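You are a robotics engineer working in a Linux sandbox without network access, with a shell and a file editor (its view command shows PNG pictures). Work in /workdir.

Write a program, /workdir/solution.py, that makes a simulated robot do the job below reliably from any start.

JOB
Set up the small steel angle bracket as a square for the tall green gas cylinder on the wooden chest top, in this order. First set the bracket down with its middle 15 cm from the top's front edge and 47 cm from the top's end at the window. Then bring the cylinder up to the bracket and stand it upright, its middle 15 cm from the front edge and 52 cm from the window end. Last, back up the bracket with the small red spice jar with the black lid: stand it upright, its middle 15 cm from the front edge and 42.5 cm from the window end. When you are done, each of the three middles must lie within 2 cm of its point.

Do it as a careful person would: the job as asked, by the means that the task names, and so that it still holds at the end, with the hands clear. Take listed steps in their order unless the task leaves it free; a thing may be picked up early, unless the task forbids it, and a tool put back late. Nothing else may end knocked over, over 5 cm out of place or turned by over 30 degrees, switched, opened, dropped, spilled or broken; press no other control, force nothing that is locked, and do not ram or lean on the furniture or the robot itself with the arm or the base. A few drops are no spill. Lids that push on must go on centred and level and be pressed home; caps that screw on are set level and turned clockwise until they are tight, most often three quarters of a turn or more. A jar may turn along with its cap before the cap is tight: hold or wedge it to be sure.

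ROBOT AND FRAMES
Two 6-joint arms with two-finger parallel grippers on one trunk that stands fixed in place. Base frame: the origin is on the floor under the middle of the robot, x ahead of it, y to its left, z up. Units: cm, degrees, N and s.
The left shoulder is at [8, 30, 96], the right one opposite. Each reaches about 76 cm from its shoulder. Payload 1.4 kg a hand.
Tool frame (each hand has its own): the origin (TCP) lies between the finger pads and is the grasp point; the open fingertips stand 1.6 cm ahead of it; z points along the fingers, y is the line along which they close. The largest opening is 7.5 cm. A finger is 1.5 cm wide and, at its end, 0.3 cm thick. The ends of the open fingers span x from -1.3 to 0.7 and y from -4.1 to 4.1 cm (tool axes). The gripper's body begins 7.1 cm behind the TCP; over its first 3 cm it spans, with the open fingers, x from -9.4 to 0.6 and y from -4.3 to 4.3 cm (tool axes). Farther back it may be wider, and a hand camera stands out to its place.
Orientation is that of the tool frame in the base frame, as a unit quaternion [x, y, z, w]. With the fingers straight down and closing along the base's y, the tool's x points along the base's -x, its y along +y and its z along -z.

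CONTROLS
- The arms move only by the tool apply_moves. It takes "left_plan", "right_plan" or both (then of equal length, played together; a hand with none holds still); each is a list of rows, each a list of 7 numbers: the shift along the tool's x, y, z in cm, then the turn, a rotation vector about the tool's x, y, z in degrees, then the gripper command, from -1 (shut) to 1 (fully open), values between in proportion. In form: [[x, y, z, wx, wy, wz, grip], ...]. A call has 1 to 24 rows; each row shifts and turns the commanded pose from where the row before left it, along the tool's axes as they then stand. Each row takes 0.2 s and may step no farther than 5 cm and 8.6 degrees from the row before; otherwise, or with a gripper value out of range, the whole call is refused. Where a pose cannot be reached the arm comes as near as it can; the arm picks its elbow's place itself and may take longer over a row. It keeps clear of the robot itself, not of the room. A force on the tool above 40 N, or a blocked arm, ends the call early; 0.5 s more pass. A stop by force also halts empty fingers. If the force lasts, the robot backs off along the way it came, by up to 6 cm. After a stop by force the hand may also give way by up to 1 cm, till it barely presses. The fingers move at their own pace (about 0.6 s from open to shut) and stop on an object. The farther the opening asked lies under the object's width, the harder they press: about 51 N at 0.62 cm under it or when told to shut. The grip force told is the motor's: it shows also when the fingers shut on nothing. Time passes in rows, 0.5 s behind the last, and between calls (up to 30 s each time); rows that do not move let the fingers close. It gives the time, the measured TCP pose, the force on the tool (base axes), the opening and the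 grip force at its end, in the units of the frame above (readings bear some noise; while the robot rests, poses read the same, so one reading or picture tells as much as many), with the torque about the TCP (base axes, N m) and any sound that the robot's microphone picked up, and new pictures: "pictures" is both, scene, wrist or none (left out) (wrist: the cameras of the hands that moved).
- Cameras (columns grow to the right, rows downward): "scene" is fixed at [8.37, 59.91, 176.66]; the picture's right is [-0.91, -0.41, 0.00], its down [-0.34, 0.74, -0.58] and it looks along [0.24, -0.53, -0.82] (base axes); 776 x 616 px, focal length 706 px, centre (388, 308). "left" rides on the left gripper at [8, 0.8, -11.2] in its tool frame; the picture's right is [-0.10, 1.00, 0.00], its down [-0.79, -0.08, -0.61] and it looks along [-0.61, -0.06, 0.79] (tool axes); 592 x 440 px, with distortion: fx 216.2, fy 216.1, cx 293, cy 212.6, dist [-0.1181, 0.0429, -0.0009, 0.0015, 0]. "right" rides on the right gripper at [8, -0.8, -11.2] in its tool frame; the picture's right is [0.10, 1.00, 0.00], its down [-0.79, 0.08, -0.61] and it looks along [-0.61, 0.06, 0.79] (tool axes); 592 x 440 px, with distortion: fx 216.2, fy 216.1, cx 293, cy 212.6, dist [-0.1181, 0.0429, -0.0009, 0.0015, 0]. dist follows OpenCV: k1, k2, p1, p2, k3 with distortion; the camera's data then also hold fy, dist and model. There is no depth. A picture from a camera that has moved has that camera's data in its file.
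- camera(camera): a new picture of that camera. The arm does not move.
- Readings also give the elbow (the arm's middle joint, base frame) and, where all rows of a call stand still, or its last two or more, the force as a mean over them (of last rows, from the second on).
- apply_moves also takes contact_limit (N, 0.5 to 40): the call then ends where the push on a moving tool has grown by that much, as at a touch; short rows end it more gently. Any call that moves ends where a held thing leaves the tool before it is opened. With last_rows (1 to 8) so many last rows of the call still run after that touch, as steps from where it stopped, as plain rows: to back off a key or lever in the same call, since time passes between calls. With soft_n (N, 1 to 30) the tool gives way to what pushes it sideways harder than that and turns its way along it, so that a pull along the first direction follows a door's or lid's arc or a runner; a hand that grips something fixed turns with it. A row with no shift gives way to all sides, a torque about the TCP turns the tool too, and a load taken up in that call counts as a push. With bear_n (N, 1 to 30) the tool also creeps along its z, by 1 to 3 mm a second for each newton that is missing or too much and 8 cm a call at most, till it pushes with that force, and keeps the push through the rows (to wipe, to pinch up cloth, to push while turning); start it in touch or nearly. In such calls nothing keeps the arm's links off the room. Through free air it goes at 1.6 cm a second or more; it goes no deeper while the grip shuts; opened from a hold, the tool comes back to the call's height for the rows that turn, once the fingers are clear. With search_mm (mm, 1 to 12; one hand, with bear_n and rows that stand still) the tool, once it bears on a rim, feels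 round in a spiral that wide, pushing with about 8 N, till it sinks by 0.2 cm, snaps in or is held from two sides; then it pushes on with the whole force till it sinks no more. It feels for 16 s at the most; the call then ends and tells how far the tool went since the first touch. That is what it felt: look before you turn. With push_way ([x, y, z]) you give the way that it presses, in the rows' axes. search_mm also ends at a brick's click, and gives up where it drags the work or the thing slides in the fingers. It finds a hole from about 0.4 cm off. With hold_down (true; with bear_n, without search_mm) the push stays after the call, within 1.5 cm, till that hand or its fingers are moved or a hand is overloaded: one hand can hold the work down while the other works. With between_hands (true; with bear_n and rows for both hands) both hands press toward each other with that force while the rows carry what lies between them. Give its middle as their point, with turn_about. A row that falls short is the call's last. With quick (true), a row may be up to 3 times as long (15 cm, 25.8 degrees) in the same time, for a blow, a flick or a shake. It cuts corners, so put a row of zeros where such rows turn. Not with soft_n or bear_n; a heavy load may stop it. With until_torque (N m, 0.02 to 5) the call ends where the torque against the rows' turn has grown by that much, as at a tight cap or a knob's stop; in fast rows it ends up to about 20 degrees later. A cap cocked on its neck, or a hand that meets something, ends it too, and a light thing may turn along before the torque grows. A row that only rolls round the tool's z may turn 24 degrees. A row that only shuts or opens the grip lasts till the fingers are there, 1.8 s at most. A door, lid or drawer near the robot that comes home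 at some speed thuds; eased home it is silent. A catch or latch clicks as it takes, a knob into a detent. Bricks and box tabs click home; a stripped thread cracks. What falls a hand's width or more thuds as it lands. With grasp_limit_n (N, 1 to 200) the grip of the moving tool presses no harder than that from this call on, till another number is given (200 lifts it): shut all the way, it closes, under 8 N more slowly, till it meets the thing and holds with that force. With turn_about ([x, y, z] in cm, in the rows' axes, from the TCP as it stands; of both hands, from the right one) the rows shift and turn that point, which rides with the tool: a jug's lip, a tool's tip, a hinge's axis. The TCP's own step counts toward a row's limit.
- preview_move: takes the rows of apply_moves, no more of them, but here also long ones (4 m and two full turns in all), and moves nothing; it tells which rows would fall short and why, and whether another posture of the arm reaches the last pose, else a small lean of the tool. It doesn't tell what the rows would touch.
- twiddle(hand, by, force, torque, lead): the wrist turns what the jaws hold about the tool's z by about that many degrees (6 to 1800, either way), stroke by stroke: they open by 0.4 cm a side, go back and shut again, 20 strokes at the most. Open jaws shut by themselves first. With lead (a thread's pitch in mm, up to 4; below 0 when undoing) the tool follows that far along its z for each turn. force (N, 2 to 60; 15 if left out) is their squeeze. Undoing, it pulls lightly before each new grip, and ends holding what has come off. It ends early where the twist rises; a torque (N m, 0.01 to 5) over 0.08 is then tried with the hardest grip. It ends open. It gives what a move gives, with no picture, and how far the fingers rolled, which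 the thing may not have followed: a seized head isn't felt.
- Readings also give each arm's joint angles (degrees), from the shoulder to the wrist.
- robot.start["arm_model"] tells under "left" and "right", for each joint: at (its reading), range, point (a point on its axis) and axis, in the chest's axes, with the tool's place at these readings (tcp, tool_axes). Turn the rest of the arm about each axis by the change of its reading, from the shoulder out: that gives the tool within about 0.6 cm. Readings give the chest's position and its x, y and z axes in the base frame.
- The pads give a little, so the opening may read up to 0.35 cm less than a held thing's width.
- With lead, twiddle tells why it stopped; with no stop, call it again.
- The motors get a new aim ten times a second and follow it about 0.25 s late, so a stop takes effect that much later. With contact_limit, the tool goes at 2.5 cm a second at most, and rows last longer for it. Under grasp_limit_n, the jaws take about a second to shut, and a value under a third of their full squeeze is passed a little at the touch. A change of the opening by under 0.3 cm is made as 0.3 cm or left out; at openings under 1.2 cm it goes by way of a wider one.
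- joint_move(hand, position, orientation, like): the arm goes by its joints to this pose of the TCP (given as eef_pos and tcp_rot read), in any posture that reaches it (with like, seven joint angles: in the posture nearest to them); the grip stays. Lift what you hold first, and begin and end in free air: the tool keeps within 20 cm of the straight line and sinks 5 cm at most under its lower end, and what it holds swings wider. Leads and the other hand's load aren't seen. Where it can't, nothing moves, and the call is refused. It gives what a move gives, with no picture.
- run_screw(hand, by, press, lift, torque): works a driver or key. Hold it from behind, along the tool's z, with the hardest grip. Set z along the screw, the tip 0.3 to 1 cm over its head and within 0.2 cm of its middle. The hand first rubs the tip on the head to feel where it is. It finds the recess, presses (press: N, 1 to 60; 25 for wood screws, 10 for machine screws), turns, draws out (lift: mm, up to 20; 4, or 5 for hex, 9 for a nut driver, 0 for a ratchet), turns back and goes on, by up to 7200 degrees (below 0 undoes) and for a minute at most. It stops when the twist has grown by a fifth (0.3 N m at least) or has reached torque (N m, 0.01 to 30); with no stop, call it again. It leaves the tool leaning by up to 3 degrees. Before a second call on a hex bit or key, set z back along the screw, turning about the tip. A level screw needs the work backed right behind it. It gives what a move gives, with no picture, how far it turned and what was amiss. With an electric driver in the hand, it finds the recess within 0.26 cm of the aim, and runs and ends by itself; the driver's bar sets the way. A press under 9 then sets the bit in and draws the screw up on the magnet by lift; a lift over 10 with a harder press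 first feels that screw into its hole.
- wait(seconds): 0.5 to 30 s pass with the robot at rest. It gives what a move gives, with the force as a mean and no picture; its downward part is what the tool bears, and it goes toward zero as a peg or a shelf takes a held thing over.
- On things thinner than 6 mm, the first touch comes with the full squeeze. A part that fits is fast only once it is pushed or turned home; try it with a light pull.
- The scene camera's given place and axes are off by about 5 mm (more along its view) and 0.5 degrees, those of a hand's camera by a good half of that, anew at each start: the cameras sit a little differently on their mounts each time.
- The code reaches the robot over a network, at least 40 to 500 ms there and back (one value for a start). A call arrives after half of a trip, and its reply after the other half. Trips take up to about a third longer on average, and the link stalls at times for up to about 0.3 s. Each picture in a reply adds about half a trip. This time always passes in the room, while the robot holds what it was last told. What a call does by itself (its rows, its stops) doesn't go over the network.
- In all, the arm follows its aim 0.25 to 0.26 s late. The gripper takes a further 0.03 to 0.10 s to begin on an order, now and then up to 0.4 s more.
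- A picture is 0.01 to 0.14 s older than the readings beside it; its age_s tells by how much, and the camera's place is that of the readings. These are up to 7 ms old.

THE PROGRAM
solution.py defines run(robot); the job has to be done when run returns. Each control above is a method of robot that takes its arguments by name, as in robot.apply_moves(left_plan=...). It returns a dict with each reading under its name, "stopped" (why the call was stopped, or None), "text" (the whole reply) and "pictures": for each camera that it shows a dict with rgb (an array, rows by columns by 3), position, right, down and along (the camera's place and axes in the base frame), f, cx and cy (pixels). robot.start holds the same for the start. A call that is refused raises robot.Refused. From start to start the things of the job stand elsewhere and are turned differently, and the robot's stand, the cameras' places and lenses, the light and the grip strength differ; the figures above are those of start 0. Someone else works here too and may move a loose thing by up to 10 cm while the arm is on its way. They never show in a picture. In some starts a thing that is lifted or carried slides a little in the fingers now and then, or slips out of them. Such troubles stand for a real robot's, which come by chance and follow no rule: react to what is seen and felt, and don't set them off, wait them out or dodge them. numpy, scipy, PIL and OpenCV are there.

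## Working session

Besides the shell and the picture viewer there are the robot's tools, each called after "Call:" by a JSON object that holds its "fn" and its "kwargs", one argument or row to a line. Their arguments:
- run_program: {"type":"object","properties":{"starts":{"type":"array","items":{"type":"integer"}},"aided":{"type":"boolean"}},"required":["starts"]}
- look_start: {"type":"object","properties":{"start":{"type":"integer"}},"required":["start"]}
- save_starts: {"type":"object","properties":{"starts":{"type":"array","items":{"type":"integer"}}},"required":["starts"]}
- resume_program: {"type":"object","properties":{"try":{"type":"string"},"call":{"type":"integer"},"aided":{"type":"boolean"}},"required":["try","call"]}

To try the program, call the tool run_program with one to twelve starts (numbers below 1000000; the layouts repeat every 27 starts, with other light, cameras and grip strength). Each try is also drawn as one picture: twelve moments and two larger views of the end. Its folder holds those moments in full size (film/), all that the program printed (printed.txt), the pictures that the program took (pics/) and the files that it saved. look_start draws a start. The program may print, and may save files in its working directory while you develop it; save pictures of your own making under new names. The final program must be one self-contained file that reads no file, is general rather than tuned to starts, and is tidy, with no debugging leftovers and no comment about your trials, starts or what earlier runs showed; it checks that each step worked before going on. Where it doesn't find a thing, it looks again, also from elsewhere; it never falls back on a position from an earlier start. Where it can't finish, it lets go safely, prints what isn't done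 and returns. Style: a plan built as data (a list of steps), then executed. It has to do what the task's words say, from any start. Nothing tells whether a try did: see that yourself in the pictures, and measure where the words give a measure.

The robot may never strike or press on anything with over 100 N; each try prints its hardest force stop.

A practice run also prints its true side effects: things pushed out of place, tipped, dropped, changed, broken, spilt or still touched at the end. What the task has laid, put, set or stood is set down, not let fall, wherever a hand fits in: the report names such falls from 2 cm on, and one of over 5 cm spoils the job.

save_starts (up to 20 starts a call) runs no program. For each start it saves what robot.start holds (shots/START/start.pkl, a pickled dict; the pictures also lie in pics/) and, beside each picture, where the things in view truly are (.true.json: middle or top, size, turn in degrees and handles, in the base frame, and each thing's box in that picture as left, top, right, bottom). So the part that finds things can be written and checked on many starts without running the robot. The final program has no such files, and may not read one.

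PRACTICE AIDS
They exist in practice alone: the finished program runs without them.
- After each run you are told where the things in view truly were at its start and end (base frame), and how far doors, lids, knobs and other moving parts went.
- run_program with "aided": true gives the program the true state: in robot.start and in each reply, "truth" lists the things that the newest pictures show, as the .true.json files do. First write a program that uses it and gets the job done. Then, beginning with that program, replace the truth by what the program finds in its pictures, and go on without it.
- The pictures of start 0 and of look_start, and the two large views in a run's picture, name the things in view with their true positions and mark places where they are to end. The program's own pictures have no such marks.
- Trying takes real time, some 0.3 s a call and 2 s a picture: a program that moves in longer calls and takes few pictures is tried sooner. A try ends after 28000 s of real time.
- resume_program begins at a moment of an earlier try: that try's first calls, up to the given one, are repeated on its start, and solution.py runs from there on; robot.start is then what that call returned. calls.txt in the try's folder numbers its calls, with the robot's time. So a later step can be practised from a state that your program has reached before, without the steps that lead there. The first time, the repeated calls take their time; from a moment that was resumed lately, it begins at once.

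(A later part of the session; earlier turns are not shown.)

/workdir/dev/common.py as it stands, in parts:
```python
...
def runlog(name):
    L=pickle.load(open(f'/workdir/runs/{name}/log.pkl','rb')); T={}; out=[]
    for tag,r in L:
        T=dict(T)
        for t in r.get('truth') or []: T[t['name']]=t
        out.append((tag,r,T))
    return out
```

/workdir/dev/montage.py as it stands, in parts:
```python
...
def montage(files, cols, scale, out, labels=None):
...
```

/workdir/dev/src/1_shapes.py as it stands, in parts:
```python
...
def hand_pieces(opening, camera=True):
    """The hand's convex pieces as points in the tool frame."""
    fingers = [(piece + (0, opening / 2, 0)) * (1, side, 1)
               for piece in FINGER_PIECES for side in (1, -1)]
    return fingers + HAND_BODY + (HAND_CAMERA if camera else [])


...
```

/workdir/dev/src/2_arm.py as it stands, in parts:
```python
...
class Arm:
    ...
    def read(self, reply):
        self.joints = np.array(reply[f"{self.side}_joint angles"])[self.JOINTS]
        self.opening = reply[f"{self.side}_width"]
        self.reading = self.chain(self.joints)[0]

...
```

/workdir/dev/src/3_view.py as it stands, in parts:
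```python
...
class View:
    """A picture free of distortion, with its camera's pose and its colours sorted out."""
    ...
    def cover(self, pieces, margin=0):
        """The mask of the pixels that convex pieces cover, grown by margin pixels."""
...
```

```bash
cd /workdir; cat dev/src/2_arm.py dev/src/3_view.py
```

```text
# ---------------------------------------------------------------- arm model

class Arm:
    """One arm's kinematics, with what pictures have told about its reading errors.

    The error terms are six fixed joint offsets, a shift of the whole arm, and six terms
    of joint play that hold only from one look to the next.
    """

    JOINTS = [0, 1, 3, 4, 5, 6]
    ERROR_SPREAD = np.array([0.7, 0.7, 0.7, 3.0, 2.5, 2.5, 2.0, 2.0, 1.0])
    PLAY_SPREAD = np.array([0.15, 0.2, 0.2, 0.5, 0.4, 0.4])

    def __init__(self, side, start):
        model, chest = start["arm_model"][side], np.array(start["chest position"])
        self.side = side
        self.zero = np.array(model["at"])[self.JOINTS]
        self.limits = np.array(model["range"])[self.JOINTS]
        self.points = np.array(model["point"])[self.JOINTS] + chest
        self.axes = np.array(model["axis"])[self.JOINTS]
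        self.tool = frame(model["tcp"] + chest)
        self.tool[:3, :3] = Rotation.from_matrix(np.transpose(model["tool_axes"])).as_matrix()
        self.errors = np.zeros(15)
        self.doubt = np.diag(np.r_[self.ERROR_SPREAD, self.PLAY_SPREAD] ** 2)
        self.read(start)
        self.mount = inverse(self.reading) @ camera_pose(start["pictures"][side])

    def read(self, reply):
        self.joints = np.array(reply[f"{self.side}_joint angles"])[self.JOINTS]
        self.opening = reply[f"{self.side}_width"]
        self.reading = self.chain(self.joints)[0]

    def chain(self, joints):
        """The tool's pose and each joint's point and axis, free of errors."""
        motion, points, axes = np.eye(4), [], []
        for point, axis, angle in zip(self.points, self.axes, joints - self.zero):
            points.append(placed(motion, point))
            axes.append(motion[:3, :3] @ axis)
            swing = frame(turn=axis * angle)
            swing[:3, 3] = point - swing[:3, :3] @ point
            motion = motion @ swing
        return motion @ self.tool, np.array(points), np.array(axes)

    def true_chain(self, joints):
        tool, points, axes = self.chain(joints + self.errors[:6] + self.errors[9:])
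        return nudged(tool, self.errors[6:9]), points + self.errors[6:9], axes

    @property
    def pose(self):
        """Where the tool truly is."""
        return self.true_chain(self.joints)[0]

    @staticmethod
    def jacobian(place, points, axes):
        return np.r_[np.radians(np.cross(axes, place - points)).T, axes.T]

    def solve(self, pose, seed=None):
        """The joint readings that truly put the tool at the pose, or None."""
        joints = self.zero if seed is None else seed
        weights = np.repeat([1.0, 0.35], 3)
        for _ in range(30):
            tool, points, axes = self.true_chain(joints)
            miss = np.concatenate(difference(tool, pose)) * weights
            if np.linalg.norm(miss) < 0.02:
                return joints
            slopes = self.jacobian(tool[:3, 3], points, axes) * weights[:, None]
            step = np.linalg.solve(slopes.T @ slopes + 2e-4 * np.eye(6), slopes.T @ miss)
            joints = np.clip(joints + step * min(1, 25 / np.abs(step).max()), *self.limits.T)
        return None

    def slack(self, joints):
        """How many degrees the joints have to spare; negative where the camera meets the arm."""
        tool, points, _ = self.chain(joints)
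        upper_arm = np.r_[np.linspace(points[0], points[1], 3), np.linspace(points[1], points[2], 9)]
        if np.linalg.norm(upper_arm - placed(tool, HAND_CAMERA[0].mean(0)), axis=1).min() < 7:
            return -1.0
        spare = np.minimum(joints - self.limits[:, 0], self.limits[:, 1] - joints)
        return min(spare.min(), joints[2] - 20)

    def links(self, joints):
        """The upper arm and the forearm as points."""
        points = self.true_chain(joints)[1]
        cube = box(*[(-3.3, 3.3)] * 3)
        return [(np.linspace(a, b, 8)[:, None] + cube).reshape(-1, 3)
                for a, b in (points[1:3], points[2:4])]

    def pieces(self, camera=True):
        """The hand and the arm where they truly are, as convex pieces."""
        pose = self.pose
        hand = [placed(pose, piece) for piece in hand_pieces(self.opening, camera)]
        return hand + (self.links(self.joints) if camera else [])

    def expect(self, loaded):
        """The hand camera's likely pose, its doubt, and how the error terms move it."""
        self.errors[9:] = self.doubt[9:] = self.doubt[:, 9:] = 0
        self.doubt[9:, 9:] = np.diag((self.PLAY_SPREAD * (3 if loaded else 1)) ** 2)
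        tool, points, axes = self.true_chain(self.joints)
        camera = tool @ self.mount
        by_joints = self.jacobian(camera[:3, 3], points, axes)
        slopes = np.c_[by_joints, np.eye(6)[:, :3], by_joints]
        return camera, slopes @ self.doubt @ slopes.T, slopes

    def learn(self, slopes, correction, doubt_left):
        """Takes a measured correction of the camera's pose into the error terms."""
        doubt = slopes @ self.doubt @ slopes.T
        gain = self.doubt @ slopes.T @ np.linalg.inv(doubt)
        self.errors += gain @ correction
        self.doubt -= gain @ (doubt - doubt_left) @ gain.T


# ---------------------------------------------------------------- pictures

def camera_pose(picture):
    pose = frame(picture["position"])
    axes = np.c_[picture["right"], picture["down"], picture["along"]]
    pose[:3, :3] = Rotation.from_matrix(axes).as_matrix()
    return pose


def sample(image, pixels):
    """The image's values at a two-dimensional array of pixels; zero beyond its border."""
    return cv2.remap(image, pixels.astype(np.float32), None, cv2.INTER_LINEAR)


class View:
    """A picture free of distortion, with its camera's pose and its colours sorted out."""

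    def __init__(self, picture):
        self.pose = camera_pose(picture)
        self.focus = np.array([picture["f"], picture.get("fy", picture["f"])])
        self.centre = np.array([picture["cx"], picture["cy"]])
        rgb = np.asarray(picture["rgb"], np.float32)
        if picture.get("dist") is not None:
            lens = np.r_[np.c_[np.diag(self.focus), self.centre], [[0, 0, 1]]]
            rgb = cv2.undistort(rgb, lens, np.asarray(picture["dist"], float))
        self.rgb = cv2.GaussianBlur(rgb, (0, 0), 0.6)
        self.free = np.ones(rgb.shape[:2], np.float32)

        # Hues count from the wood's own hue, which cancels the camera's colour cast.
        red, light, blue = np.moveaxis(np.log(self.rgb + 6), 2, 0)
        red, blue = red - light, blue - light
        wooden = (red - blue > 0.3) & (red > 0.05) & (blue < -0.15)
        if wooden.any():
            red, blue, light = (part - np.median(part[wooden]) for part in (red, blue, light))
        green = -red - 0.62 * blue
        self.light, self.grey = light, blue - red
        self.plain = ramp(np.abs(green), 0.24, 0.14)
        self.colours = {
            "wood": ramp(self.grey, 0.48, 0.2) * self.plain,
            "green": ramp(green, 0.1, 0.22) * ramp(red, -0.1, -0.18),
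            "brass": ramp(blue, -0.06, -0.18) * ramp(green, 0.06, 0.13),
            "red": ramp(green, -0.12, -0.3),
            "dark": ramp(light, -0.15, -0.5) * ramp(self.grey, 0.15, 0.35) * self.plain,
        }

    def project(self, points, pose=None):
        """The pixels and the depths of points."""
        pose = self.pose if pose is None else pose
        local = (points - pose[:3, 3]) @ pose[:3, :3]
        depth = local[..., 2]
        return local[..., :2] / np.maximum(depth, 0.5)[..., None] * self.focus + self.centre, depth

    def onto_top(self, pixels):
        """The points in the top's plane that these pixels show."""
        rays = np.c_[(pixels - self.centre) / self.focus, np.ones(len(pixels))] @ self.pose[:3, :3].T
        return self.pose[:3, 3] + rays * ((TOP_Z - self.pose[2, 3]) / rays[:, 2:])

    def cover(self, pieces, margin=0):
        """The mask of the pixels that convex pieces cover, grown by margin pixels."""
        mask = np.zeros(self.free.shape, np.uint8)
        for points in pieces:
            pixels, depth = self.project(points)
            if np.count_nonzero(depth > 1) > 2:
                cv2.fillConvexPoly(mask, cv2.convexHull(np.rint(pixels[depth > 1]).astype(np.int32)), 1)
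        grow = cv2.dilate if margin > 0 else cv2.erode
        disc = cv2.getStructuringElement(cv2.MORPH_ELLIPSE, (2 * abs(margin) + 1,) * 2)
        return grow(mask, disc).astype(np.float32)

    def weigh(self, top):
        """For each part's colour, how each pixel speaks for it (up to 1) or against it (-1)."""
        on_top = self.cover([top.surface], -1)
        wood = self.colours["wood"] * on_top * self.free + 1e-4
        share = cv2.blur(wood, (35, 35))
        grey, light = (part - cv2.blur(part * wood, (35, 35)) / share for part in (self.grey, self.light))
        steel = ramp(grey, 0.12, 0.42) * self.plain
        mirror = np.maximum(ramp(grey, 0.06, 0.24), ramp(np.abs(light), 0.1, 0.34)) * self.plain
        black = np.where(on_top, ramp(grey, 0.2, 0.5) * ramp(light, 0.35, 0.1), ramp(self.light, -0.4, -0.8))
        self.evidence = {
            "green": 2 * self.colours["green"] - 1,
            "brass": 2 * self.colours["brass"] - 1,
            "red": self.colours["red"] - self.colours["wood"],
            "black": 2 * black * self.plain - 1,
            "steel": (2 * steel - 1) * on_top,
            "mirror": (2 * mirror - 1) * on_top,
            "pale": (2 * ramp(light, 0.03, 0.17) * self.colours["wood"] - 1) * on_top,
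        }

    def match(self, shape, pose, free):
        """How the picture bears out a thing: its evidence, and its area in sight and in all."""
        parts = [(colour, *self.project(placed(pose, points))) for colour, points in shape.parts]
        corners = np.concatenate([pixels for _, pixels, _ in parts])
        low = np.maximum(corners.min(0).astype(int) - 1, 0)
        high = np.minimum(corners.max(0).astype(int) + 3, free.shape[::-1])
        if min(depth.min() for _, _, depth in parts) < 2 or (high <= low).any():
            return np.zeros(3)
        stride = int(np.sqrt(np.prod(high - low)) / 70) + 1
        window = np.s_[low[1]:high[1]:stride, low[0]:high[0]:stride]
        rows, columns = (np.arange(s.start, s.stop, stride, dtype=np.float32) for s in window)
        left, totals = 1.0, np.zeros(3)
        for colour, pixels, _ in sorted(parts, key=lambda part: part[2].mean()):
            hull = cv2.convexHull(pixels.astype(np.float32))[:, 0]
            sides = np.roll(hull, -1, 0) - hull
            sides /= np.hypot(*sides.T)[:, None] + 1e-9
            inside = ((sides[:, :1] * (rows - hull[:, 1:]))[:, :, None]
                      - (sides[:, 1:] * (columns - hull[:, :1]))[:, None, :]).min(0)
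            mask = np.clip(0.5 + inside / stride, 0, 1) * left
            seen = mask * free[window]
            totals += (seen * self.evidence[colour][window]).sum(), seen.sum(), mask.sum()
            left = left - mask
        return totals * stride ** 2

    def outline(self, points, pose):
        """A convex solid's outline: points on it, and for each a point a little farther inside."""
        pixels, depth = self.project(points, pose)
        if depth.min() < 2:
            return points[:0], points[:0], points[:0]
        order = cv2.convexHull(pixels.astype(np.float32), returnPoints=False)[:, 0]
        order = np.r_[order, order[0]]
        way = np.r_[0, np.cumsum(np.linalg.norm(np.diff(pixels[order], axis=0), axis=1))]
        stops = np.linspace(0, way[-1], int(np.clip(way[-1] / 5, 12, 60)), endpoint=False)
        here, onward = (np.stack([np.interp(s, way, column) for column in points[order].T], 1)
                        for s in (stops, stops + 0.5))
        return here, onward, np.broadcast_to(points.mean(0), here.shape)

    def find_edges(self, colour, outline, pose, reach):
        """Looks across an outline for the colour's border; gives points, pixels and normals."""
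        (here, depth), (onward, _), (inner, _) = (self.project(points, pose) for points in outline)
        normals = (onward - here)[:, ::-1] * (1, -1)
        normals *= np.sign(np.sum(normals * (here - inner), 1))[:, None]
        normals /= np.hypot(*normals.T)[:, None] + 1e-9

        def across(offsets):
            return here[:, None] + offsets[..., None] * normals[:, None]

        line = across(np.arange(-reach - 3, reach + 4))
        windows, free = (np.lib.stride_tricks.sliding_window_view(sample(image, line), 7, axis=1)
                         for image in (self.colours[colour], self.free))
        drop = windows @ np.array([1, 1, 1, 0, -1, -1, -1]) / 3 * free.min(2)
        best = np.argmax(drop - 0.1 * np.abs(np.linspace(-1, 1, 2 * reach + 1)), 1)
        fine = (best - reach)[:, None] + np.arange(-2.5, 2.6, 0.5)
        shades = sample(self.rgb, across(fine))
        steepness = np.sum((shades[:, 2:] - shades[:, :-2]) ** 2, 2)
        steepness = np.maximum(steepness - 0.4 * steepness.max(1, keepdims=True), 1e-6)
        offsets = np.sum(steepness * fine[:, 1:-1], 1) / steepness.sum(1)
        found = (depth > 2) & (drop[np.arange(len(best)), best] > 0.4)
        return outline[0][found], (here + offsets[:, None] * normals)[found], normals[found]

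    def align(self, outlines, doubt, reaches):
        """Corrects the camera's pose until known outlines lie on the picture's edges.

        outlines(pose) gives (colour, outline) pairs. Returns the correction, the doubt
        that is left of it, and the number of edge points that fit.
        """
        start, correction = self.pose, np.zeros(6)
        prior = np.linalg.cholesky(np.linalg.inv(doubt)).T
        for reach in reaches:
            edges = [self.find_edges(colour, outline, self.pose, reach)
                     for colour, outline in outlines(self.pose) if len(outline[0])]
            points, pixels, normals = (np.concatenate(part) for part in zip(*edges))

            def misses(trial):
                moved = self.project(points, nudged(start, trial[:3], trial[3:]))[0]
                return np.sum((moved - pixels) * normals, 1)

            def costs(trial):
                miss = misses(trial) / max(0.7, reach / 6)
                return np.r_[0.5 * np.sign(miss) * np.sqrt(np.log1p(miss ** 2)), prior @ trial]

            fit = least_squares(costs, correction, max_nfev=15)
            correction = fit.x
            self.pose = nudged(start, correction[:3], correction[3:])
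        fitting = np.count_nonzero(np.abs(misses(correction)) < 1.2)
        return correction, np.linalg.inv(fit.jac.T @ fit.jac), fitting


class Top:
    """The chest top, by the corner where its front edge meets its end at the window."""

    def __init__(self, corner):
        self.corner = np.array([corner[0], corner[1], TOP_Z])
        self.surface = self.corner + block((0, TOP_DEPTH), (0, TOP_LENGTH), (0, 0), 3.0)

    def point(self, from_front, from_window):
        return self.corner[:2] + (from_front, from_window)

    def outline(self, pose):
        """The wood's border as seen from the pose, in the form of View.outline."""
        corners = self.corner + np.array([(0, 0, 0), (TOP_DEPTH, 0, 0),
                                          (TOP_DEPTH, TOP_LENGTH, 0), (0, TOP_LENGTH, 0)])
        sides = []
        for start, end in zip(corners, np.roll(corners, -1, 0)):
            length = np.linalg.norm(end - start)
            along = (end - start) / length
            inward = np.cross(UP, along)
            edge = start + np.arange(1.5, length - 1, 1.25)[:, None] * along
            side_shows = (pose[:3, 3] - start) @ inward < 0
            border = edge - UP * TOP_THICKNESS * side_shows
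            sides.append((border, border + 0.1 * along, edge + 0.5 * inward))
        return tuple(np.concatenate(part) for part in zip(*sides))
```

```bash
cd /workdir; cat dev/common.py dev/exlib.py dev/ex2.py dev/montage.py; cat dev/fit0.py
```

```text
import json,pickle,os,sys
import numpy as np, cv2
def load(s):
    d=pickle.load(open(f'/workdir/shots/{s}/start.pkl','rb'))
    T={}
    for c in ('scene','left','right'):
        for t in json.load(open(f'/workdir/shots/{s}/pics/000_{c}.true.json'))['things']: T.setdefault(t['name'],t)
    return d,T
def project(p,P):
    P=np.asarray(P,float)-p['position']
    x=P@p['right'];y=P@p['down'];z=P@p['along']
    x=x/z;y=y/z
    if 'dist' in p:
        k1,k2,p1,p2,k3=p['dist'];r2=x*x+y*y
        rad=1+k1*r2+k2*r2**2+k3*r2**3
        x,y=x*rad+2*p1*x*y+p2*(r2+2*x*x),y*rad+p1*(r2+2*y*y)+2*p2*x*y
    return np.stack([p['f']*x+p['cx'],p.get('fy',p['f'])*y+p['cy']],-1)
def rectify(p,x0,x1,y0,y1,z,ppc):
    xs=x1-np.arange(int((x1-x0)*ppc))/ppc; ys=y1-np.arange(int((y1-y0)*ppc))/ppc
    X,Y=np.meshgrid(xs,ys,indexing='ij')
    uv=project(p,np.stack([X,Y,np.full_like(X,z)],-1)).astype(np.float32)
    return cv2.remap(p['rgb'],uv[...,0],uv[...,1],cv2.INTER_CUBIC)
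def ring(c,r,z,n=48):
    a=np.linspace(0,2*np.pi,n); return np.c_[c[0]+r*np.cos(a),c[1]+r*np.sin(a),np.full(n,z)]
def seg(a,b,n=60): return np.linspace(a,b,n)
def true_curves(T):
    C=[]
    cx,cy,z=T['canning chest top']['top']
    P=[[cx-17,cy-51,z],[cx-17,cy+51,z],[cx+20,cy+51,z],[cx+20,cy-51,z]]
    for i in range(4): C.append(seg(P[i],P[(i+1)%4],200))
    if 'soda gas cylinder' in T:
        c=T['soda gas cylinder']['centre']; z0=c[2]-9.7
        C+=[ring(c,2.9,z0),ring(c,2.9,z0+15),ring(c,0.9,z0+19.4)]
    if 'paprika jar' in T:
        c=T['paprika jar']['centre']; z0=c[2]-3.75
        C+=[ring(c,2.2,z0),ring(c,2.1,z0+7.5)]
    if 'angle bracket' in T:
        t=T['angle bracket'];c=np.array(t['centre']);a=np.radians(t['yaw']);R=np.array([[np.cos(a),-np.sin(a),0],[np.sin(a),np.cos(a),0],[0,0,1]])
        L=np.array([[1.5,1,-1.5],[-1.5,1,-1.5],[-1.5,1,1.5],[-1.5,-1,1.5],[-1.5,-1,-1.5],[1.5,-1,-1.5],[1.5,1,-1.5]])
        C.append(L@R.T+c)
    return C
def overlay(p,C,k=1,col=(0,255,255),im=None):
    if im is None: im=cv2.resize(p['rgb'][...,::-1],None,fx=k,fy=k,interpolation=cv2.INTER_CUBIC).copy()
    for c in C:
        Q=np.asarray(c)-p['position']; z=Q@p['along']
        ok=(z>0.45*np.linalg.norm(Q,axis=1))
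        uv=(project(p,c)+0.5)*k-0.5
        for i in range(len(c)-1):
            if ok[i] and ok[i+1]: cv2.line(im,tuple(np.round(uv[i]*16).astype(int)),tuple(np.round(uv[i+1]*16).astype(int)),col,1,cv2.LINE_AA,4)
    return im
def runlog(name):
    L=pickle.load(open(f'/workdir/runs/{name}/log.pkl','rb')); T={}; out=[]
    for tag,r in L:
        T=dict(T)
        for t in r.get('truth') or []: T[t['name']]=t
        out.append((tag,r,T))
    return out
import pickle, os, time
import numpy as np
from scipy.spatial.transform import Rotation as Rot
np.set_printoptions(precision=2,suppress=True,linewidth=200)
def tool(heading,tilt):
    h,t=np.radians([heading,tilt])
    f=np.array([np.cos(h),np.sin(h),0]);u=np.array([0,0,1.])
    z=f*np.sin(t)-u*np.cos(t);x=-f*np.cos(t)-u*np.sin(t)
    return np.c_[x,np.cross(z,x),z]
class Ex:
    def __init__(s,robot):
        s.r=robot; s.last=robot.start; s.log=[('start',robot.start)]
        s.cmd={h:s.meas(h) for h in ('left','right')}; s.grip={'left':1.,'right':1.}
        s.T={t['name']:t for t in robot.start.get('truth',[])} if isinstance(robot.start.get('truth'),list) else {}
    def meas(s,h): return np.array(s.last[h+'_eef_pos']),Rot.from_quat(s.last[h+'_tcp_rot']).as_matrix()
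    def go(s,tag,grip=None,step=3.,turn=7.,hold=0,**kw):
        tg={h:kw.pop(h) for h in ('left','right') if h in kw}
        n=1
        for h,(p,R) in tg.items():
            p0,R0=s.cmd[h]
            n=max(n,int(np.ceil(np.linalg.norm(np.array(p)-p0)/step)),int(np.ceil(np.degrees(Rot.from_matrix(R0.T@R).magnitude())/turn)))
        plans={}
        for h,(p,R) in tg.items():
            if grip is not None: s.grip[h]=grip
            p0,R0=s.cmd[h]; w=Rot.from_matrix(R0.T@R).as_rotvec()/n; rows=[];Rc=R0
            for i in range(n):
                rows.append([*map(float,Rc.T@(np.array(p)-p0)/n),*map(float,np.degrees(w)),s.grip[h]]);Rc=Rc@Rot.from_rotvec(w).as_matrix()
            rows+=[[0,0,0,0,0,0,s.grip[h]]]*hold
            plans[h+'_plan']=rows; s.cmd[h]=(np.array(p,float),R)
        N=n+hold
        for i in range(0,N,24):
            k=dict(kw)
            if i+24<N: k.pop('pictures',None)
            s.last=s.r.apply_moves(**{a:b[i:i+24] for a,b in plans.items()},**k)
            if s.last['stopped']: break
        s.note(tag,tg)
        return s.last
    def note(s,tag,hands=()):
        s.log.append((tag,s.last))
        for h in hands:
            p,R=s.meas(h)
            print(tag,h,'t',s.last['t'],'p',p,'err',p-s.cmd[h][0],'rot',np.degrees(Rot.from_matrix(R@s.cmd[h][1].T).as_rotvec()),'F',s.last[h+'_contact_force'],'w',s.last[h+'_width'],s.last[h+'_grasp_force'],s.last['stopped'])
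        for t in s.last.get('truth') or []:
            s.T[t['name']]=t
    def save(s): pickle.dump(s.log,open('log.pkl','wb'))

def run(robot):
    e=Ex(robot)
    T=e.T; top=np.array(T['canning chest top']['top'])
    def get(n): return np.array(e.T[n]['centre'])
    def fwd(h): return np.array([np.cos(np.radians(h)),np.sin(np.radians(h)),0])
    def go(tag,**kw):
        for h in ('left','right'):
            if h in kw: e.cmd[h]=e.meas(h)
        e.go(tag,**kw)
    L,R=e.cmd['left'],e.cmd['right']
    go('up',left=(L[0]+[-4,0,9],tool(0,8)),right=(R[0]+[-4,0,9],tool(0,8)))
    go('park',left=([20,30,100],tool(0,30)),right=([20,-30,100],tool(0,30)),pictures='both')
    go('half',left=e.cmd['left'],right=e.cmd['right'],grip=0.,hold=4,pictures='wrist')
    go('shut',left=e.cmd['left'],right=e.cmd['right'],grip=-1.,hold=4,pictures='wrist')
    b=get('angle bracket')
    for hd,tilt,back in ((25,35,12),(-10,35,9),(50,30,9)):
        Rr=tool(hd,tilt); b=get('angle bracket')
        go(f'br{hd}_{tilt}_{back}',right=(b+[0,0,2]-back*Rr[:,2],Rr),grip=1.,pictures='both')
    g=top+[-2,-4,0]
    Rr=tool(25,40)
    go('goal',right=(g+[-2,-2,12],Rr),pictures='both')
    j=get('paprika jar')
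    Rr=tool(15,50)
    go('off',right=(j+[-12,-2,14],Rr))
    go('jar',right=(j+[0,0,2]-8*Rr[:,2],Rr),pictures='both')
    go('park',right=([20,-30,100],tool(0,30)))
    c=get('soda gas cylinder')
    for hd,tilt,back in ((-20,60,12),(-25,65,8)):
        Rr=tool(hd,tilt); c=get('soda gas cylinder')
        go(f'cyl{tilt}_{back}',left=(np.r_[c[:2],top[2]+13]-back*fwd(hd),Rr),pictures='both')
    go('park2',left=([22,30,99],tool(0,50)),right=([22,-30,99],tool(0,50)),pictures='both')
    e.save()
import sys, cv2, numpy as np
def montage(files, cols, scale, out, labels=None):
    ims=[]
    for i,f in enumerate(files):
        im=cv2.imread(f) if isinstance(f,str) else f
        im=cv2.resize(im,None,fx=scale,fy=scale,interpolation=cv2.INTER_AREA if scale<1 else cv2.INTER_CUBIC)
        if labels: cv2.putText(im,str(labels[i]),(5,20),0,0.6,(0,255,255),2)
        ims.append(im)
    h=max(i.shape[0] for i in ims); w=max(i.shape[1] for i in ims)
    rows=(len(ims)+cols-1)//cols
    M=np.zeros((rows*h,cols*w,3),np.uint8)
    for i,im in enumerate(ims): M[i//cols*h:i//cols*h+im.shape[0], i%cols*w:i%cols*w+im.shape[1]]=im
    cv2.imwrite(out,M)
"""prototype: fit camera pose + shape parameters to edges"""
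from common import *
from scipy.spatial.transform import Rotation as Rot
from scipy.optimize import least_squares
np.set_printoptions(precision=2,suppress=True,linewidth=200)
def ramp(x,a,b): return np.clip((x-a)/(b-a),0,1).astype(np.float32)
class View:
    def __init__(s,p):
        s.p=p; s.o=np.array(p['position'],float); s.R=Rot.from_matrix(np.c_[p['right'],p['down'],p['along']]).as_matrix()
        s.rgb=cv2.GaussianBlur(p['rgb'].astype(np.float32),(0,0),0.6)
        L=np.log(s.rgb+6); a=L[...,0]-L[...,1]; b=L[...,2]-L[...,1]
        w=(a-b>0.35)&(a>0.05)&(b<-0.15)
        a=a-np.median(a[w]); b=b-np.median(b[w]); s.a,s.b=a,b
        g=-(a+0.62*b)
        s.maps=dict(wood=ramp(a-b,-0.5,-0.2)*ramp(np.abs(g),0.25,0.15), green=ramp(g,0.1,0.22)*ramp(a,-0.12,-0.2), red=ramp(-g,0.15,0.35),
            dark=ramp(L[...,1]-np.median(L[...,1][w]),-0.15,-0.45)*ramp(a-b,-0.2,-0.4)*ramp(np.abs(g),0.25,0.15), brass=ramp(b,-0.08,-0.2)*ramp(g,0.08,0.15))
    def proj(s,P,o=None,R=None):
        o=s.o if o is None else o; R=s.R if R is None else R
        return project(dict(s.p,position=o,right=R[:,0],down=R[:,1],along=R[:,2]),P)
def samp(im,uv):
    uv=uv.astype(np.float32); return cv2.remap(im,uv[...,0],uv[...,1],cv2.INTER_LINEAR,borderMode=cv2.BORDER_REPLICATE)
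def search(v,cls,uv,n,reach,w=3):
    t=np.arange(-reach-w,reach+w+1.)
    pr=samp(v.maps[cls],uv[:,None]+t[None,:,None]*n[:,None])
    k=np.r_[np.ones(w),0,-np.ones(w)]/w
    sc=np.stack([pr[:,i:i+2*w+1]@k for i in range(2*reach+1)],1)
    off=np.arange(-reach,reach+1.)
    i=np.argmax(sc-0.1*np.abs(off)/reach,1); q=sc[np.arange(len(i)),i]; o=off[i]
    t=np.arange(-2.5,2.51,0.5)
    c=samp(v.rgb,uv[:,None]+(o[:,None]+t)[...,None]*n[:,None])
    gr=np.sum((c[:,2:]-c[:,:-2])**2,-1); gr=np.maximum(gr-0.4*gr.max(1,keepdims=True),1e-6)
    o=o+(gr@t[1:-1])/gr.sum(1)
    return o,q
def hull_idx(v,P,o,R):
    Q=(P-o)@R
    if Q[:,2].min()<1: return None
    xy=(Q[:,:2]/Q[:,2:]*v.p['f']).astype(np.float32)
    h=cv2.convexHull(xy,returnPoints=False)[:,0]
    a,b=h,np.roll(h,-1); d=np.linalg.norm(xy[b]-xy[a],axis=1); cum=np.r_[0,np.cumsum(d)]
    s=np.linspace(0,cum[-1],int(np.clip(cum[-1]/4,16,80)),endpoint=False); k=np.searchsorted(cum,s,'right')-1
    return a[k],b[k],(s-cum[k])/d[k]
def rev(c,prof,n=48):
    a=np.linspace(0,2*np.pi,n,endpoint=False)
    return np.concatenate([np.c_[c[0]+r*np.cos(a),c[1]+r*np.sin(a),np.full(n,c[2]+z)] for z,r in prof])
DEF=dict(front=17,back=20,right=51,left=51,thick=2,cr=2.9,cr0=2.7,cz0=0.3,cz1=14.5,cr2=1.1,cz2=17.5,lr=1.95,lz0=6.5,lz1=7.5,rr=1.9,rz0=0.4,rz1=3.0,vr=0.9,vz=19.4)
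def solids(T,D):
    S={}
    if 'soda gas cylinder' in T:
        c=np.array(T['soda gas cylinder']['centre'])-[0,0,9.7]
        S['green']=rev(c,[(0,D['cr0']),(D['cz0'],D['cr']),(D['cz1'],D['cr']),(D['cz2'],D['cr2'])])
        S['brass']=rev(c,[(D['cz2'],D['vr']),(D['vz'],D['vr'])])
    if 'paprika jar' in T:
        c=np.array(T['paprika jar']['centre']); c[2]=88.5
        S['dark']=rev(c,[(D['lz0'],D['lr']),(D['lz1'],D['lr'])]); S['red']=rev(c,[(D['rz0'],D['rr']),(D['rz1'],D['rr'])])
    return S
def toppts(T,D,o):
    cx,cy,z=T['canning chest top']['top']; x0,x1,y0,y1=cx-D['front'],cx+D['back'],cy-D['right'],cy+D['left']
    P=[];Tn=[]
    for a,b,low,n in (((x0,y1),(x0,y0),o[0]<cx-17,70),((x0,y0),(x1,y0),o[1]<cy-51,25),((x1,y0),(x1,y1),False,70),((x1,y1),(x0,y1),o[1]>cy+51,25)):
        s=np.linspace(0.03,0.97,n)[:,None]; q=np.array(a)*(1-s)+np.array(b)*s
        P.append(np.c_[q,np.full(n,z-D['thick']*low)]); d=np.array(b,float)-a; d/=np.linalg.norm(d); Tn.append(np.tile([*d,0],(n,1)))
    return np.concatenate(P),np.concatenate(Tn)
def measure(v,T,D,o,R,reach,classes):
    M=[]; H,W=v.rgb.shape[:2]
    def add(cls,key,P,P2,inner):
        Q=(P-o)@R; ok=Q[:,2]>0.5*np.linalg.norm(Q,axis=1)
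        uv=v.proj(P,o,R); t=v.proj(P2,o,R)-uv; t/=np.linalg.norm(t,axis=1)[:,None]+1e-9
        n=np.c_[t[:,1],-t[:,0]]; n*=np.sign(np.sum(n*(uv-v.proj(inner,o,R)),1))[:,None]
        ok&=(uv[:,0]>3)&(uv[:,0]<W-4)&(uv[:,1]>3)&(uv[:,1]<H-4)
        uv[~ok]=0
        off,q=search(v,cls,uv,n,reach); ok&=q>0.4
        M.append((cls,key,ok,uv+off[:,None]*n,n))
    P,Tn=toppts(T,D,o); inner=P+np.c_[-Tn[:,1],Tn[:,0],Tn[:,2]]*0.5; inner[:,2]=88.5
    add('wood',None,P,P+0.1*Tn,inner)
    for cls,S in solids(T,D).items():
        if cls not in classes: continue
        h=hull_idx(v,S,o,R)
        if h is None: continue
        a,b,s=h; P=S[a]*(1-s[:,None])+S[b]*s[:,None]
        add(cls,h,P,P+0.01*(S[b]-S[a]),np.tile(S.mean(0),(len(P),1)))
    return M
def resid(v,T,D,o,R,M,o0):
    S=solids(T,D); out=[]
    for cls,h,ok,uv,n in M:
        if h is None: P=toppts(T,D,o0)[0]
        else: a,b,s=h; P=S[cls][a]*(1-s[:,None])+S[cls][b]*s[:,None]
        out.append(np.sum((v.proj(P[ok],o,R)-uv[ok])*n[ok],1))
    return np.concatenate(out)
def fitpose(v,T,D,sig=(2,5),reaches=(40,25,12,6,4,3),classes=('green','dark','red','brass'),x=None):
    x=np.zeros(6) if x is None else x
    pose=lambda x:(v.o+x[:3],Rot.from_rotvec(np.radians(x[3:])).as_matrix()@v.R)
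    for reach in reaches:
        o,R=pose(x); M=measure(v,T,D,o,R,reach,classes if reach<30 else ('green',))
        sc=max(0.7,reach/6)
        def f(x):
            r=resid(v,T,D,*pose(x),M,o)/sc
            return np.r_[np.sign(r)*np.sqrt(np.log1p(r*r))*0.5,x[:3]/sig[0],x[3:]/sig[1]]
        sol=least_squares(f,x,max_nfev=15); x=sol.x
    return x,pose(x),M,np.sqrt(np.diag(np.linalg.inv(sol.jac.T@sol.jac)))
def draw(v,T,D,o,R,M,k=1):
    im=cv2.resize(v.p['rgb'][...,::-1],None,fx=k,fy=k,interpolation=2).copy(); S=solids(T,D)
    for cls,h,ok,uv,n in M:
        if h is None: P=toppts(T,D,o)[0]
        else: a,b,s=h; P=S[cls][a]*(1-s[:,None])+S[cls][b]*s[:,None]
        for q,m in zip(v.proj(P[ok],o,R),uv[ok]):
            cv2.circle(im,tuple(np.round(((m+.5)*k-.5)).astype(int)),1,(0,0,255),-1); cv2.circle(im,tuple(np.round(((q+.5)*k-.5)).astype(int)),1,(0,255,255),-1)
    return im
if __name__=='__main__':
    from montage import montage
    L=runlog('003_start3'); ims=[];lab=[]
    for i,(tag,r,T) in enumerate(L):
        for c,p in r.get('pictures',{}).items():
            if c=='scene' and i>1: continue
            v=View(p); x,(o,R),M,sd=fitpose(v,T,DEF)
            s=''
            if c!='scene':
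                tcp=np.array(r[c+'_eef_pos']); s=f'tcp err {o+R@v.R.T@(tcp-v.o)-tcp}'
            print(i,tag,c,x,'sd',sd,s)
            if (i,c) in ((2,'right'),(2,'left'),(5,'right'),(7,'right'),(8,'right'),(12,'right'),(14,'left'),(15,'left'),(16,'left')): ims.append(draw(v,T,DEF,o,R,M)); lab.append(tag)
    montage(ims,3,1,'/tmp/m1.png',lab)
```

View /workdir/start0/pics/000_scene.png

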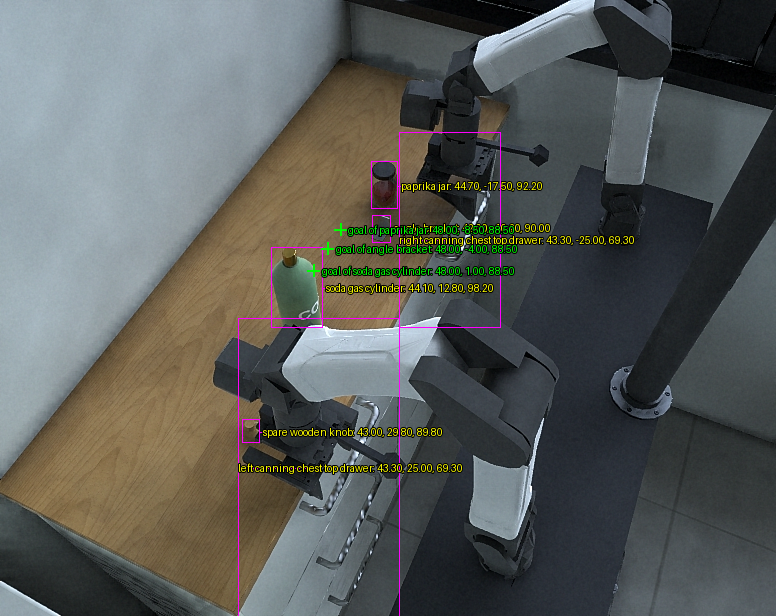

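```bash
cd /workdir/dev; ls ../runs/004_start0 ../runs/004_start0/pics; cat ../runs/004_start0/printed.txt | cut -c1-220; python -c "
from common import *
L=runlog('004_start0')
print(L[5][1]['text'])
print(L[5][1].keys())
print({k:(v if k!='rgb' else v.shape) for k,v in L[5][1]['pictures']['right'].items()})
print(L[5][2])
print(L[0][1]['arm_model'])
"
```

```text
../runs/004_start0:
calls.txt
film
film.png
log.pkl
pics
printed.txt
solution.py

../runs/004_start0/pics:
000_left.json
000_left.png
000_right.json
000_right.png
000_scene.json
000_scene.png
002_left.json
002_left.png
002_right.json
002_right.png
002_scene.json
002_scene.png
003_left.json
003_left.png
003_right.json
003_right.png
004_left.json
004_left.png
004_right.json
004_right.png
005_right.json
005_right.png
005_scene.json
005_scene.png
006_right.json
006_right.png
006_scene.json
006_scene.png
007_right.json
007_right.png
007_scene.json
007_scene.png
008_right.json
008_right.png
008_scene.json
008_scene.png
010_right.json
010_right.png
010_scene.json
010_scene.png
012_left.json
012_left.png
012_scene.json
012_scene.png
013_left.json
013_left.png
013_scene.json
013_scene.png
014_left.json
014_left.png
014_right.json
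014_right.png
014_scene.json
014_scene.png
up left t 1.4 p [26.47 30.02 97.16] err [-0.06  0.03 -0.4 ] rot [ 0.14  0.66 -0.33] F [1.6, -2.0, -0.4] w 7.5 0.0 None
up right t 1.4 p [ 25.92 -24.62  97.06] err [-0.08 -0.04 -0.39] rot [0.33 0.55 0.25] F [-1.3, -1.7, -4.2] w 7.5 0.1 None
park left t 2.8 p [ 20.37  30.   100.45] err [0.37 0.   0.45] rot [-0.14 -1.21  0.08] F [-0.7, 0.8, -0.4] w 7.5 0.0 None
park right t 2.8 p [ 20.31 -29.83 100.61] err [0.31 0.17 0.61] rot [-0.19 -0.96 -0.17] F [0.7, 3.6, 0.6] w 7.5 0.0 None
half left t 4.5 p [ 19.91  30.01 100.12] err [-0.09  0.01  0.12] rot [ 0.   -0.27  0.  ] F [0.9, -1.0, 1.5] w 3.8 0.2 None
half right t 4.5 p [ 19.88 -30.    99.95] err [-0.12  0.   -0.05] rot [-0.3  -0.02 -0.2 ] F [0.9, 2.2, 2.2] w 3.8 0.0 None
shut left t 6.2 p [ 19.9   29.92 100.03] err [-0.1  -0.08  0.03] rot [0.08 0.09 0.14] F [-0.8, 2.2, 2.3] w 0.0 39.7 None
shut right t 6.2 p [ 19.89 -30.09  99.93] err [-0.11 -0.09 -0.07] rot [ 0.14  0.09 -0.08] F [0.2, 1.1, 0.6] w 0.0 39.3 None
br25_35_12 right t 8.5 p [ 35.39 -13.44 101.46] err [-0.37 -0.33 -0.37] rot [-0.17  0.43 -0.56] F [-3.3, -1.6, -3.3] w 7.48 0.0 None
br-10_35_9 right t 10.2 p [37.03 -9.09 99.56] err [0.11 0.21 0.19] rot [ 0.44 -0.31  0.89] F [-3.3, -4.0, -2.1] w 7.48 0.0 None
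br50_30_9 right t 12.8 p [ 39.02 -13.43  99.8 ] err [-0.09  0.22  0.01] rot [-0.17  0.16 -0.31] F [1.1, 0.4, 0.9] w 7.48 0.0 None
goal right t 14.2 p [ 45.72  -6.26 100.42] err [-0.28 -0.26 -0.08] rot [0.14 0.38 0.4 ] F [-4.6, -3.6, -2.7] w 7.48 0.0 None
off right t 16.3 p [ 33.24 -18.94 106.53] err [0.54 0.56 0.33] rot [ 0.32 -0.86  0.06] F [1.5, 0.9, 2.8] w 7.48 0.2 None
jar right t 17.7 p [ 38.48 -19.33  99.32] err [-0.3  -0.24 -0.02] rot [-0.14  0.16 -0.61] F [-0.4, 0.5, 3.1] w 7.48 0.1 None
park right t 20.0 p [ 20.19 -30.18  99.58] err [ 0.19 -0.18 -0.42] rot [-0.47  0.57 -0.01] F [0.0, 2.3, -2.3] w 7.48 0.1 None
cyl60_12 left t 22.1 p [ 32.62  17.06 101.44] err [-0.2   0.16 -0.06] rot [-0.5   0.87  0.62] F [-1.3, 0.2, 0.9] w 0.0 39.2 None
cyl65_8 left t 23.3 p [ 36.83  15.99 101.4 ] err [-0.02 -0.19 -0.1 ] rot [ 0.1  -0.05 -0.56] F [1.3, -1.2, 3.9] w 0.0 39.1 None
park2 left t 24.8 p [ 28.54  23.92 100.2 ] err [ 6.54 -6.08  1.2 ] rot [ -1.03  -7.12 -11.38] F [0.2, -2.5, -0.2] w 0.0 39.2 None
park2 right t 24.8 p [ 20.74 -30.09  99.81] err [-1.26 -0.09  0.81] rot [-0.25 12.66  0.26] F [-0.1, -0.5, 2.0] w 7.48 0.0 None
t: 8.5
left_eef_pos: [19.9, 29.92, 100.01]
left_tcp_rot: [-0.001, 0.966, 0.001, 0.258]
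left_contact_force: [-0.2, 2.1, 1.0]
left_wrist_torque: [-0.03, -0.04, -0.05]
left_width: 0.0
left_grasp_force: 38.9
left_joint angles: [0.6, -48.1, 0.0, 130.0, 68.3, 90.4, 0.6]
left_elbow: [-11.72, 30.2, 113.61]
right_eef_pos: [35.39, -13.44, 101.46]
right_tcp_rot: [-0.202, 0.933, 0.063, 0.29]
right_contact_force: [-3.3, -1.6, -3.3]
right_wrist_torque: [-0.03, 0.01, -0.04]
right_width: 7.48
right_grasp_force: 0.0
right_joint angles: [30.4, -7.3, 0.0, 107.5, 45.5, 93.2, 4.9]
right_elbow: [4.81, -30.69, 122.21]
right joints allow a turn about the tool's z of: [120.0, -130.0]
chest position: [-0.01, 0.01, 96.01]
chest axes: [[1.0, 0.0, 0.0], [0.0, 1.0, 0.0], [0.0, 0.0, 1.0]]
dict_keys(['stopped', 'text', 't', 'left_eef_pos', 'left_tcp_rot', 'left_contact_force', 'left_wrist_torque', 'left_width', 'left_grasp_force', 'left_joint angles', 'left_elbow', 'right_eef_pos', 'right_tcp_rot', 'right_contact_force', 'right_wrist_torque', 'right_width', 'right_grasp_force', 'right_joint angles', 'right_elbow', "right joints allow a turn about the tool's z of", 'chest position', 'chest axes', 'truth', 'pictures'])
{'position': array([ 23.92, -19.44, 106.11]), 'right': array([-0.4852,  0.8728, -0.0532]), 'down': array([0.2447, 0.194 , 0.9499]), 'along': array([ 0.8395,  0.4479, -0.3077]), 'f': 216.2, 'cx': 293.0, 'cy': 212.6, 'fy': 216.1, 'dist': array([-0.1181,  0.0429, -0.0009,  0.0015,  0.    ]), 'model': 'radial', 'age_s': 0.043, 'rgb': (440, 592, 3)}
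{'angle bracket': {'name': 'angle bracket', 'centre': [42.0, -10.2, 90.0], 'size': [3.0, 2.0, 3.0], 'yaw': 90.0, 'tilt': 0, 'foot_top_z': [88.5, 91.5]}, 'canning chest top': {'name': 'canning chest top', 'top': [50.0, 0.0, 88.5], 'size': [90.0, 26.0], 'yaw': -90.0}, 'soda gas cylinder': {'name': 'soda gas cylinder', 'centre': [44.1, 12.8, 98.2], 'size': [5.8, 5.8, 19.4], 'yaw': -96.0, 'tilt': 0, 'foot_top_z': [88.5, 107.9]}, 'paprika jar': {'name': 'paprika jar', 'centre': [44.7, -17.5, 92.2], 'size': [4.4, 4.4, 7.5], 'yaw': -19.0, 'tilt': 0, 'foot_top_z': [88.5, 96.0]}, 'spare wooden knob': {'name': 'spare wooden knob', 'centre': [43.0, 29.8, 89.8], 'size': [3.0, 3.0, 2.6], 'yaw': 90.0, 'tilt': 0, 'foot_top_z': [88.5, 91.1]}, 'right canning chest top drawer': {'name': 'right canning chest top drawer', 'centre': [43.3, -25.0, 69.3], 'handles': [[30.4, -25.0, 81.0]], 'moves': 'slides', 'axis': [-1.0, 0.0, 0.0], 'now': 0.0, 'shut_open': [0.0, 17.5]}, 'left canning chest top drawer': {'name': 'left canning chest top drawer', 'centre': [43.3, 25.0, 69.3], 'handles': [[30.4, 25.0, 81.0]], 'moves': 'slides', 'axis': [-1.0, 0.0, 0.0], 'now': 0.0, 'shut_open': [0.0, 17.5]}}
{'left': {'at': [0.29, 7.84, 0.0, 118.26, 53.94, 90.34, -0.31], 'range': [[-148.0, 173.0], [-88.0, 118.0], [0.0, 0.0], [2.0, 175.0], [-88.0, 88.0], [2.0, 178.0], [-118.0, 118.0]], 'point': [[6.0, 30.0, -4.09], [8.0, 29.99, 0.0], [8.0, 29.99, 0.0], [11.6, 29.97, 26.15], [34.93, 29.85, 16.57], [38.88, 29.83, 9.16], [34.92, 29.87, 5.64]], 'axis': [[0.0, 0.0, -1.0], [0.0051, 1.0, 0.0], [0.0, 0.0, 0.0], [0.0051, 1.0, 0.0], [0.0051, 1.0, 0.0], [1.0, -0.0051, -0.0006], [0.0006, -0.0059, 1.0]], 'slides': [False, False, False, False, False, False, False], 'tcp': [30.52, 30.0, -7.46], 'tool_axes': [[-0.9999, 0.0104, 0.0006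], [0.0104, 0.9999, 0.0059], [-0.0006, 0.0059, -1.0]]}, 'right': {'at': [11.0, 7.62, 0.0, 118.67, 53.42, 90.39, 11.03], 'range': [[-148.0, 173.0], [-88.0, 118.0], [0.0, 0.0], [2.0, 175.0], [-88.0, 88.0], [2.0, 178.0], [-118.0, 118.0]], 'point': [[6.0, -30.0, -4.09], [7.96, -29.62, 0.0], [7.96, -29.62, 0.0], [11.4, -28.95, 26.17], [34.27, -24.5, 16.5], [38.18, -23.74, 9.12], [34.33, -24.52, 5.57]], 'axis': [[0.0, 0.0, 1.0], [-0.1909, 0.9816, 0.0], [0.0, 0.0, 0.0], [-0.1909, 0.9816, 0.0], [-0.1909, 0.9816, 0.0], [-0.9816, -0.1909, -0.0049], [0.0061, -0.0058, -1.0]], 'slides': [False, False, False, False, False, False, False], 'tcp': [30.01, -24.59, -7.56], 'tool_axes': [[-1.0, 0.0004, -0.0061], [0.0004, 1.0, -0.0058], [0.0061, -0.0058, -1.0]]}}
```

```bash
cd /workdir/dev; cat > build.py <<'EOF'
import glob,sys
parts=[open(f).read().strip('\n') for f in sorted(glob.glob('/workdir/dev/src/[0-9]*.py'))]
text='\n\n\n'.join(parts)+'\n'
open('/workdir/dev/sol.py','w').write(text)
if len(sys.argv)>1:
    extra=''.join('\n\n'+open(f).read() for f in sys.argv[2:])
    open('/workdir/solution.py','w').write(text+extra)
print(len(text.splitlines()),'lines')
EOF
python build.py; cat > t1.py <<'EOF'
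from common import runlog
from montage import montage
from sol import *
ims=[]
for n in ('004_start0','004_start9','004_start24'):
    L=runlog(n)
    for i,side in ((2,'right'),(5,'right')):
        r=L[i][1]; arm=Arm(side,L[0][1]); arm.read(r)
        v=View(r['pictures'][side]); v.pose=arm.mount
        im=np.clip(v.rgb,0,255).astype(np.uint8)[...,::-1].copy()
        im=(255*(im/255.)**0.6).astype(np.uint8)
        m=v.cover(hand_pieces(arm.opening,False)).astype(np.uint8)
        cs,_=cv2.findContours(m,cv2.RETR_LIST,cv2.CHAIN_APPROX_NONE); cv2.drawContours(im,cs,-1,(0,255,255),1)
        ims.append(im)
montage(ims,2,1.2,'/tmp/m1.png')
EOF
python t1.py
```

```text
499 lines
```

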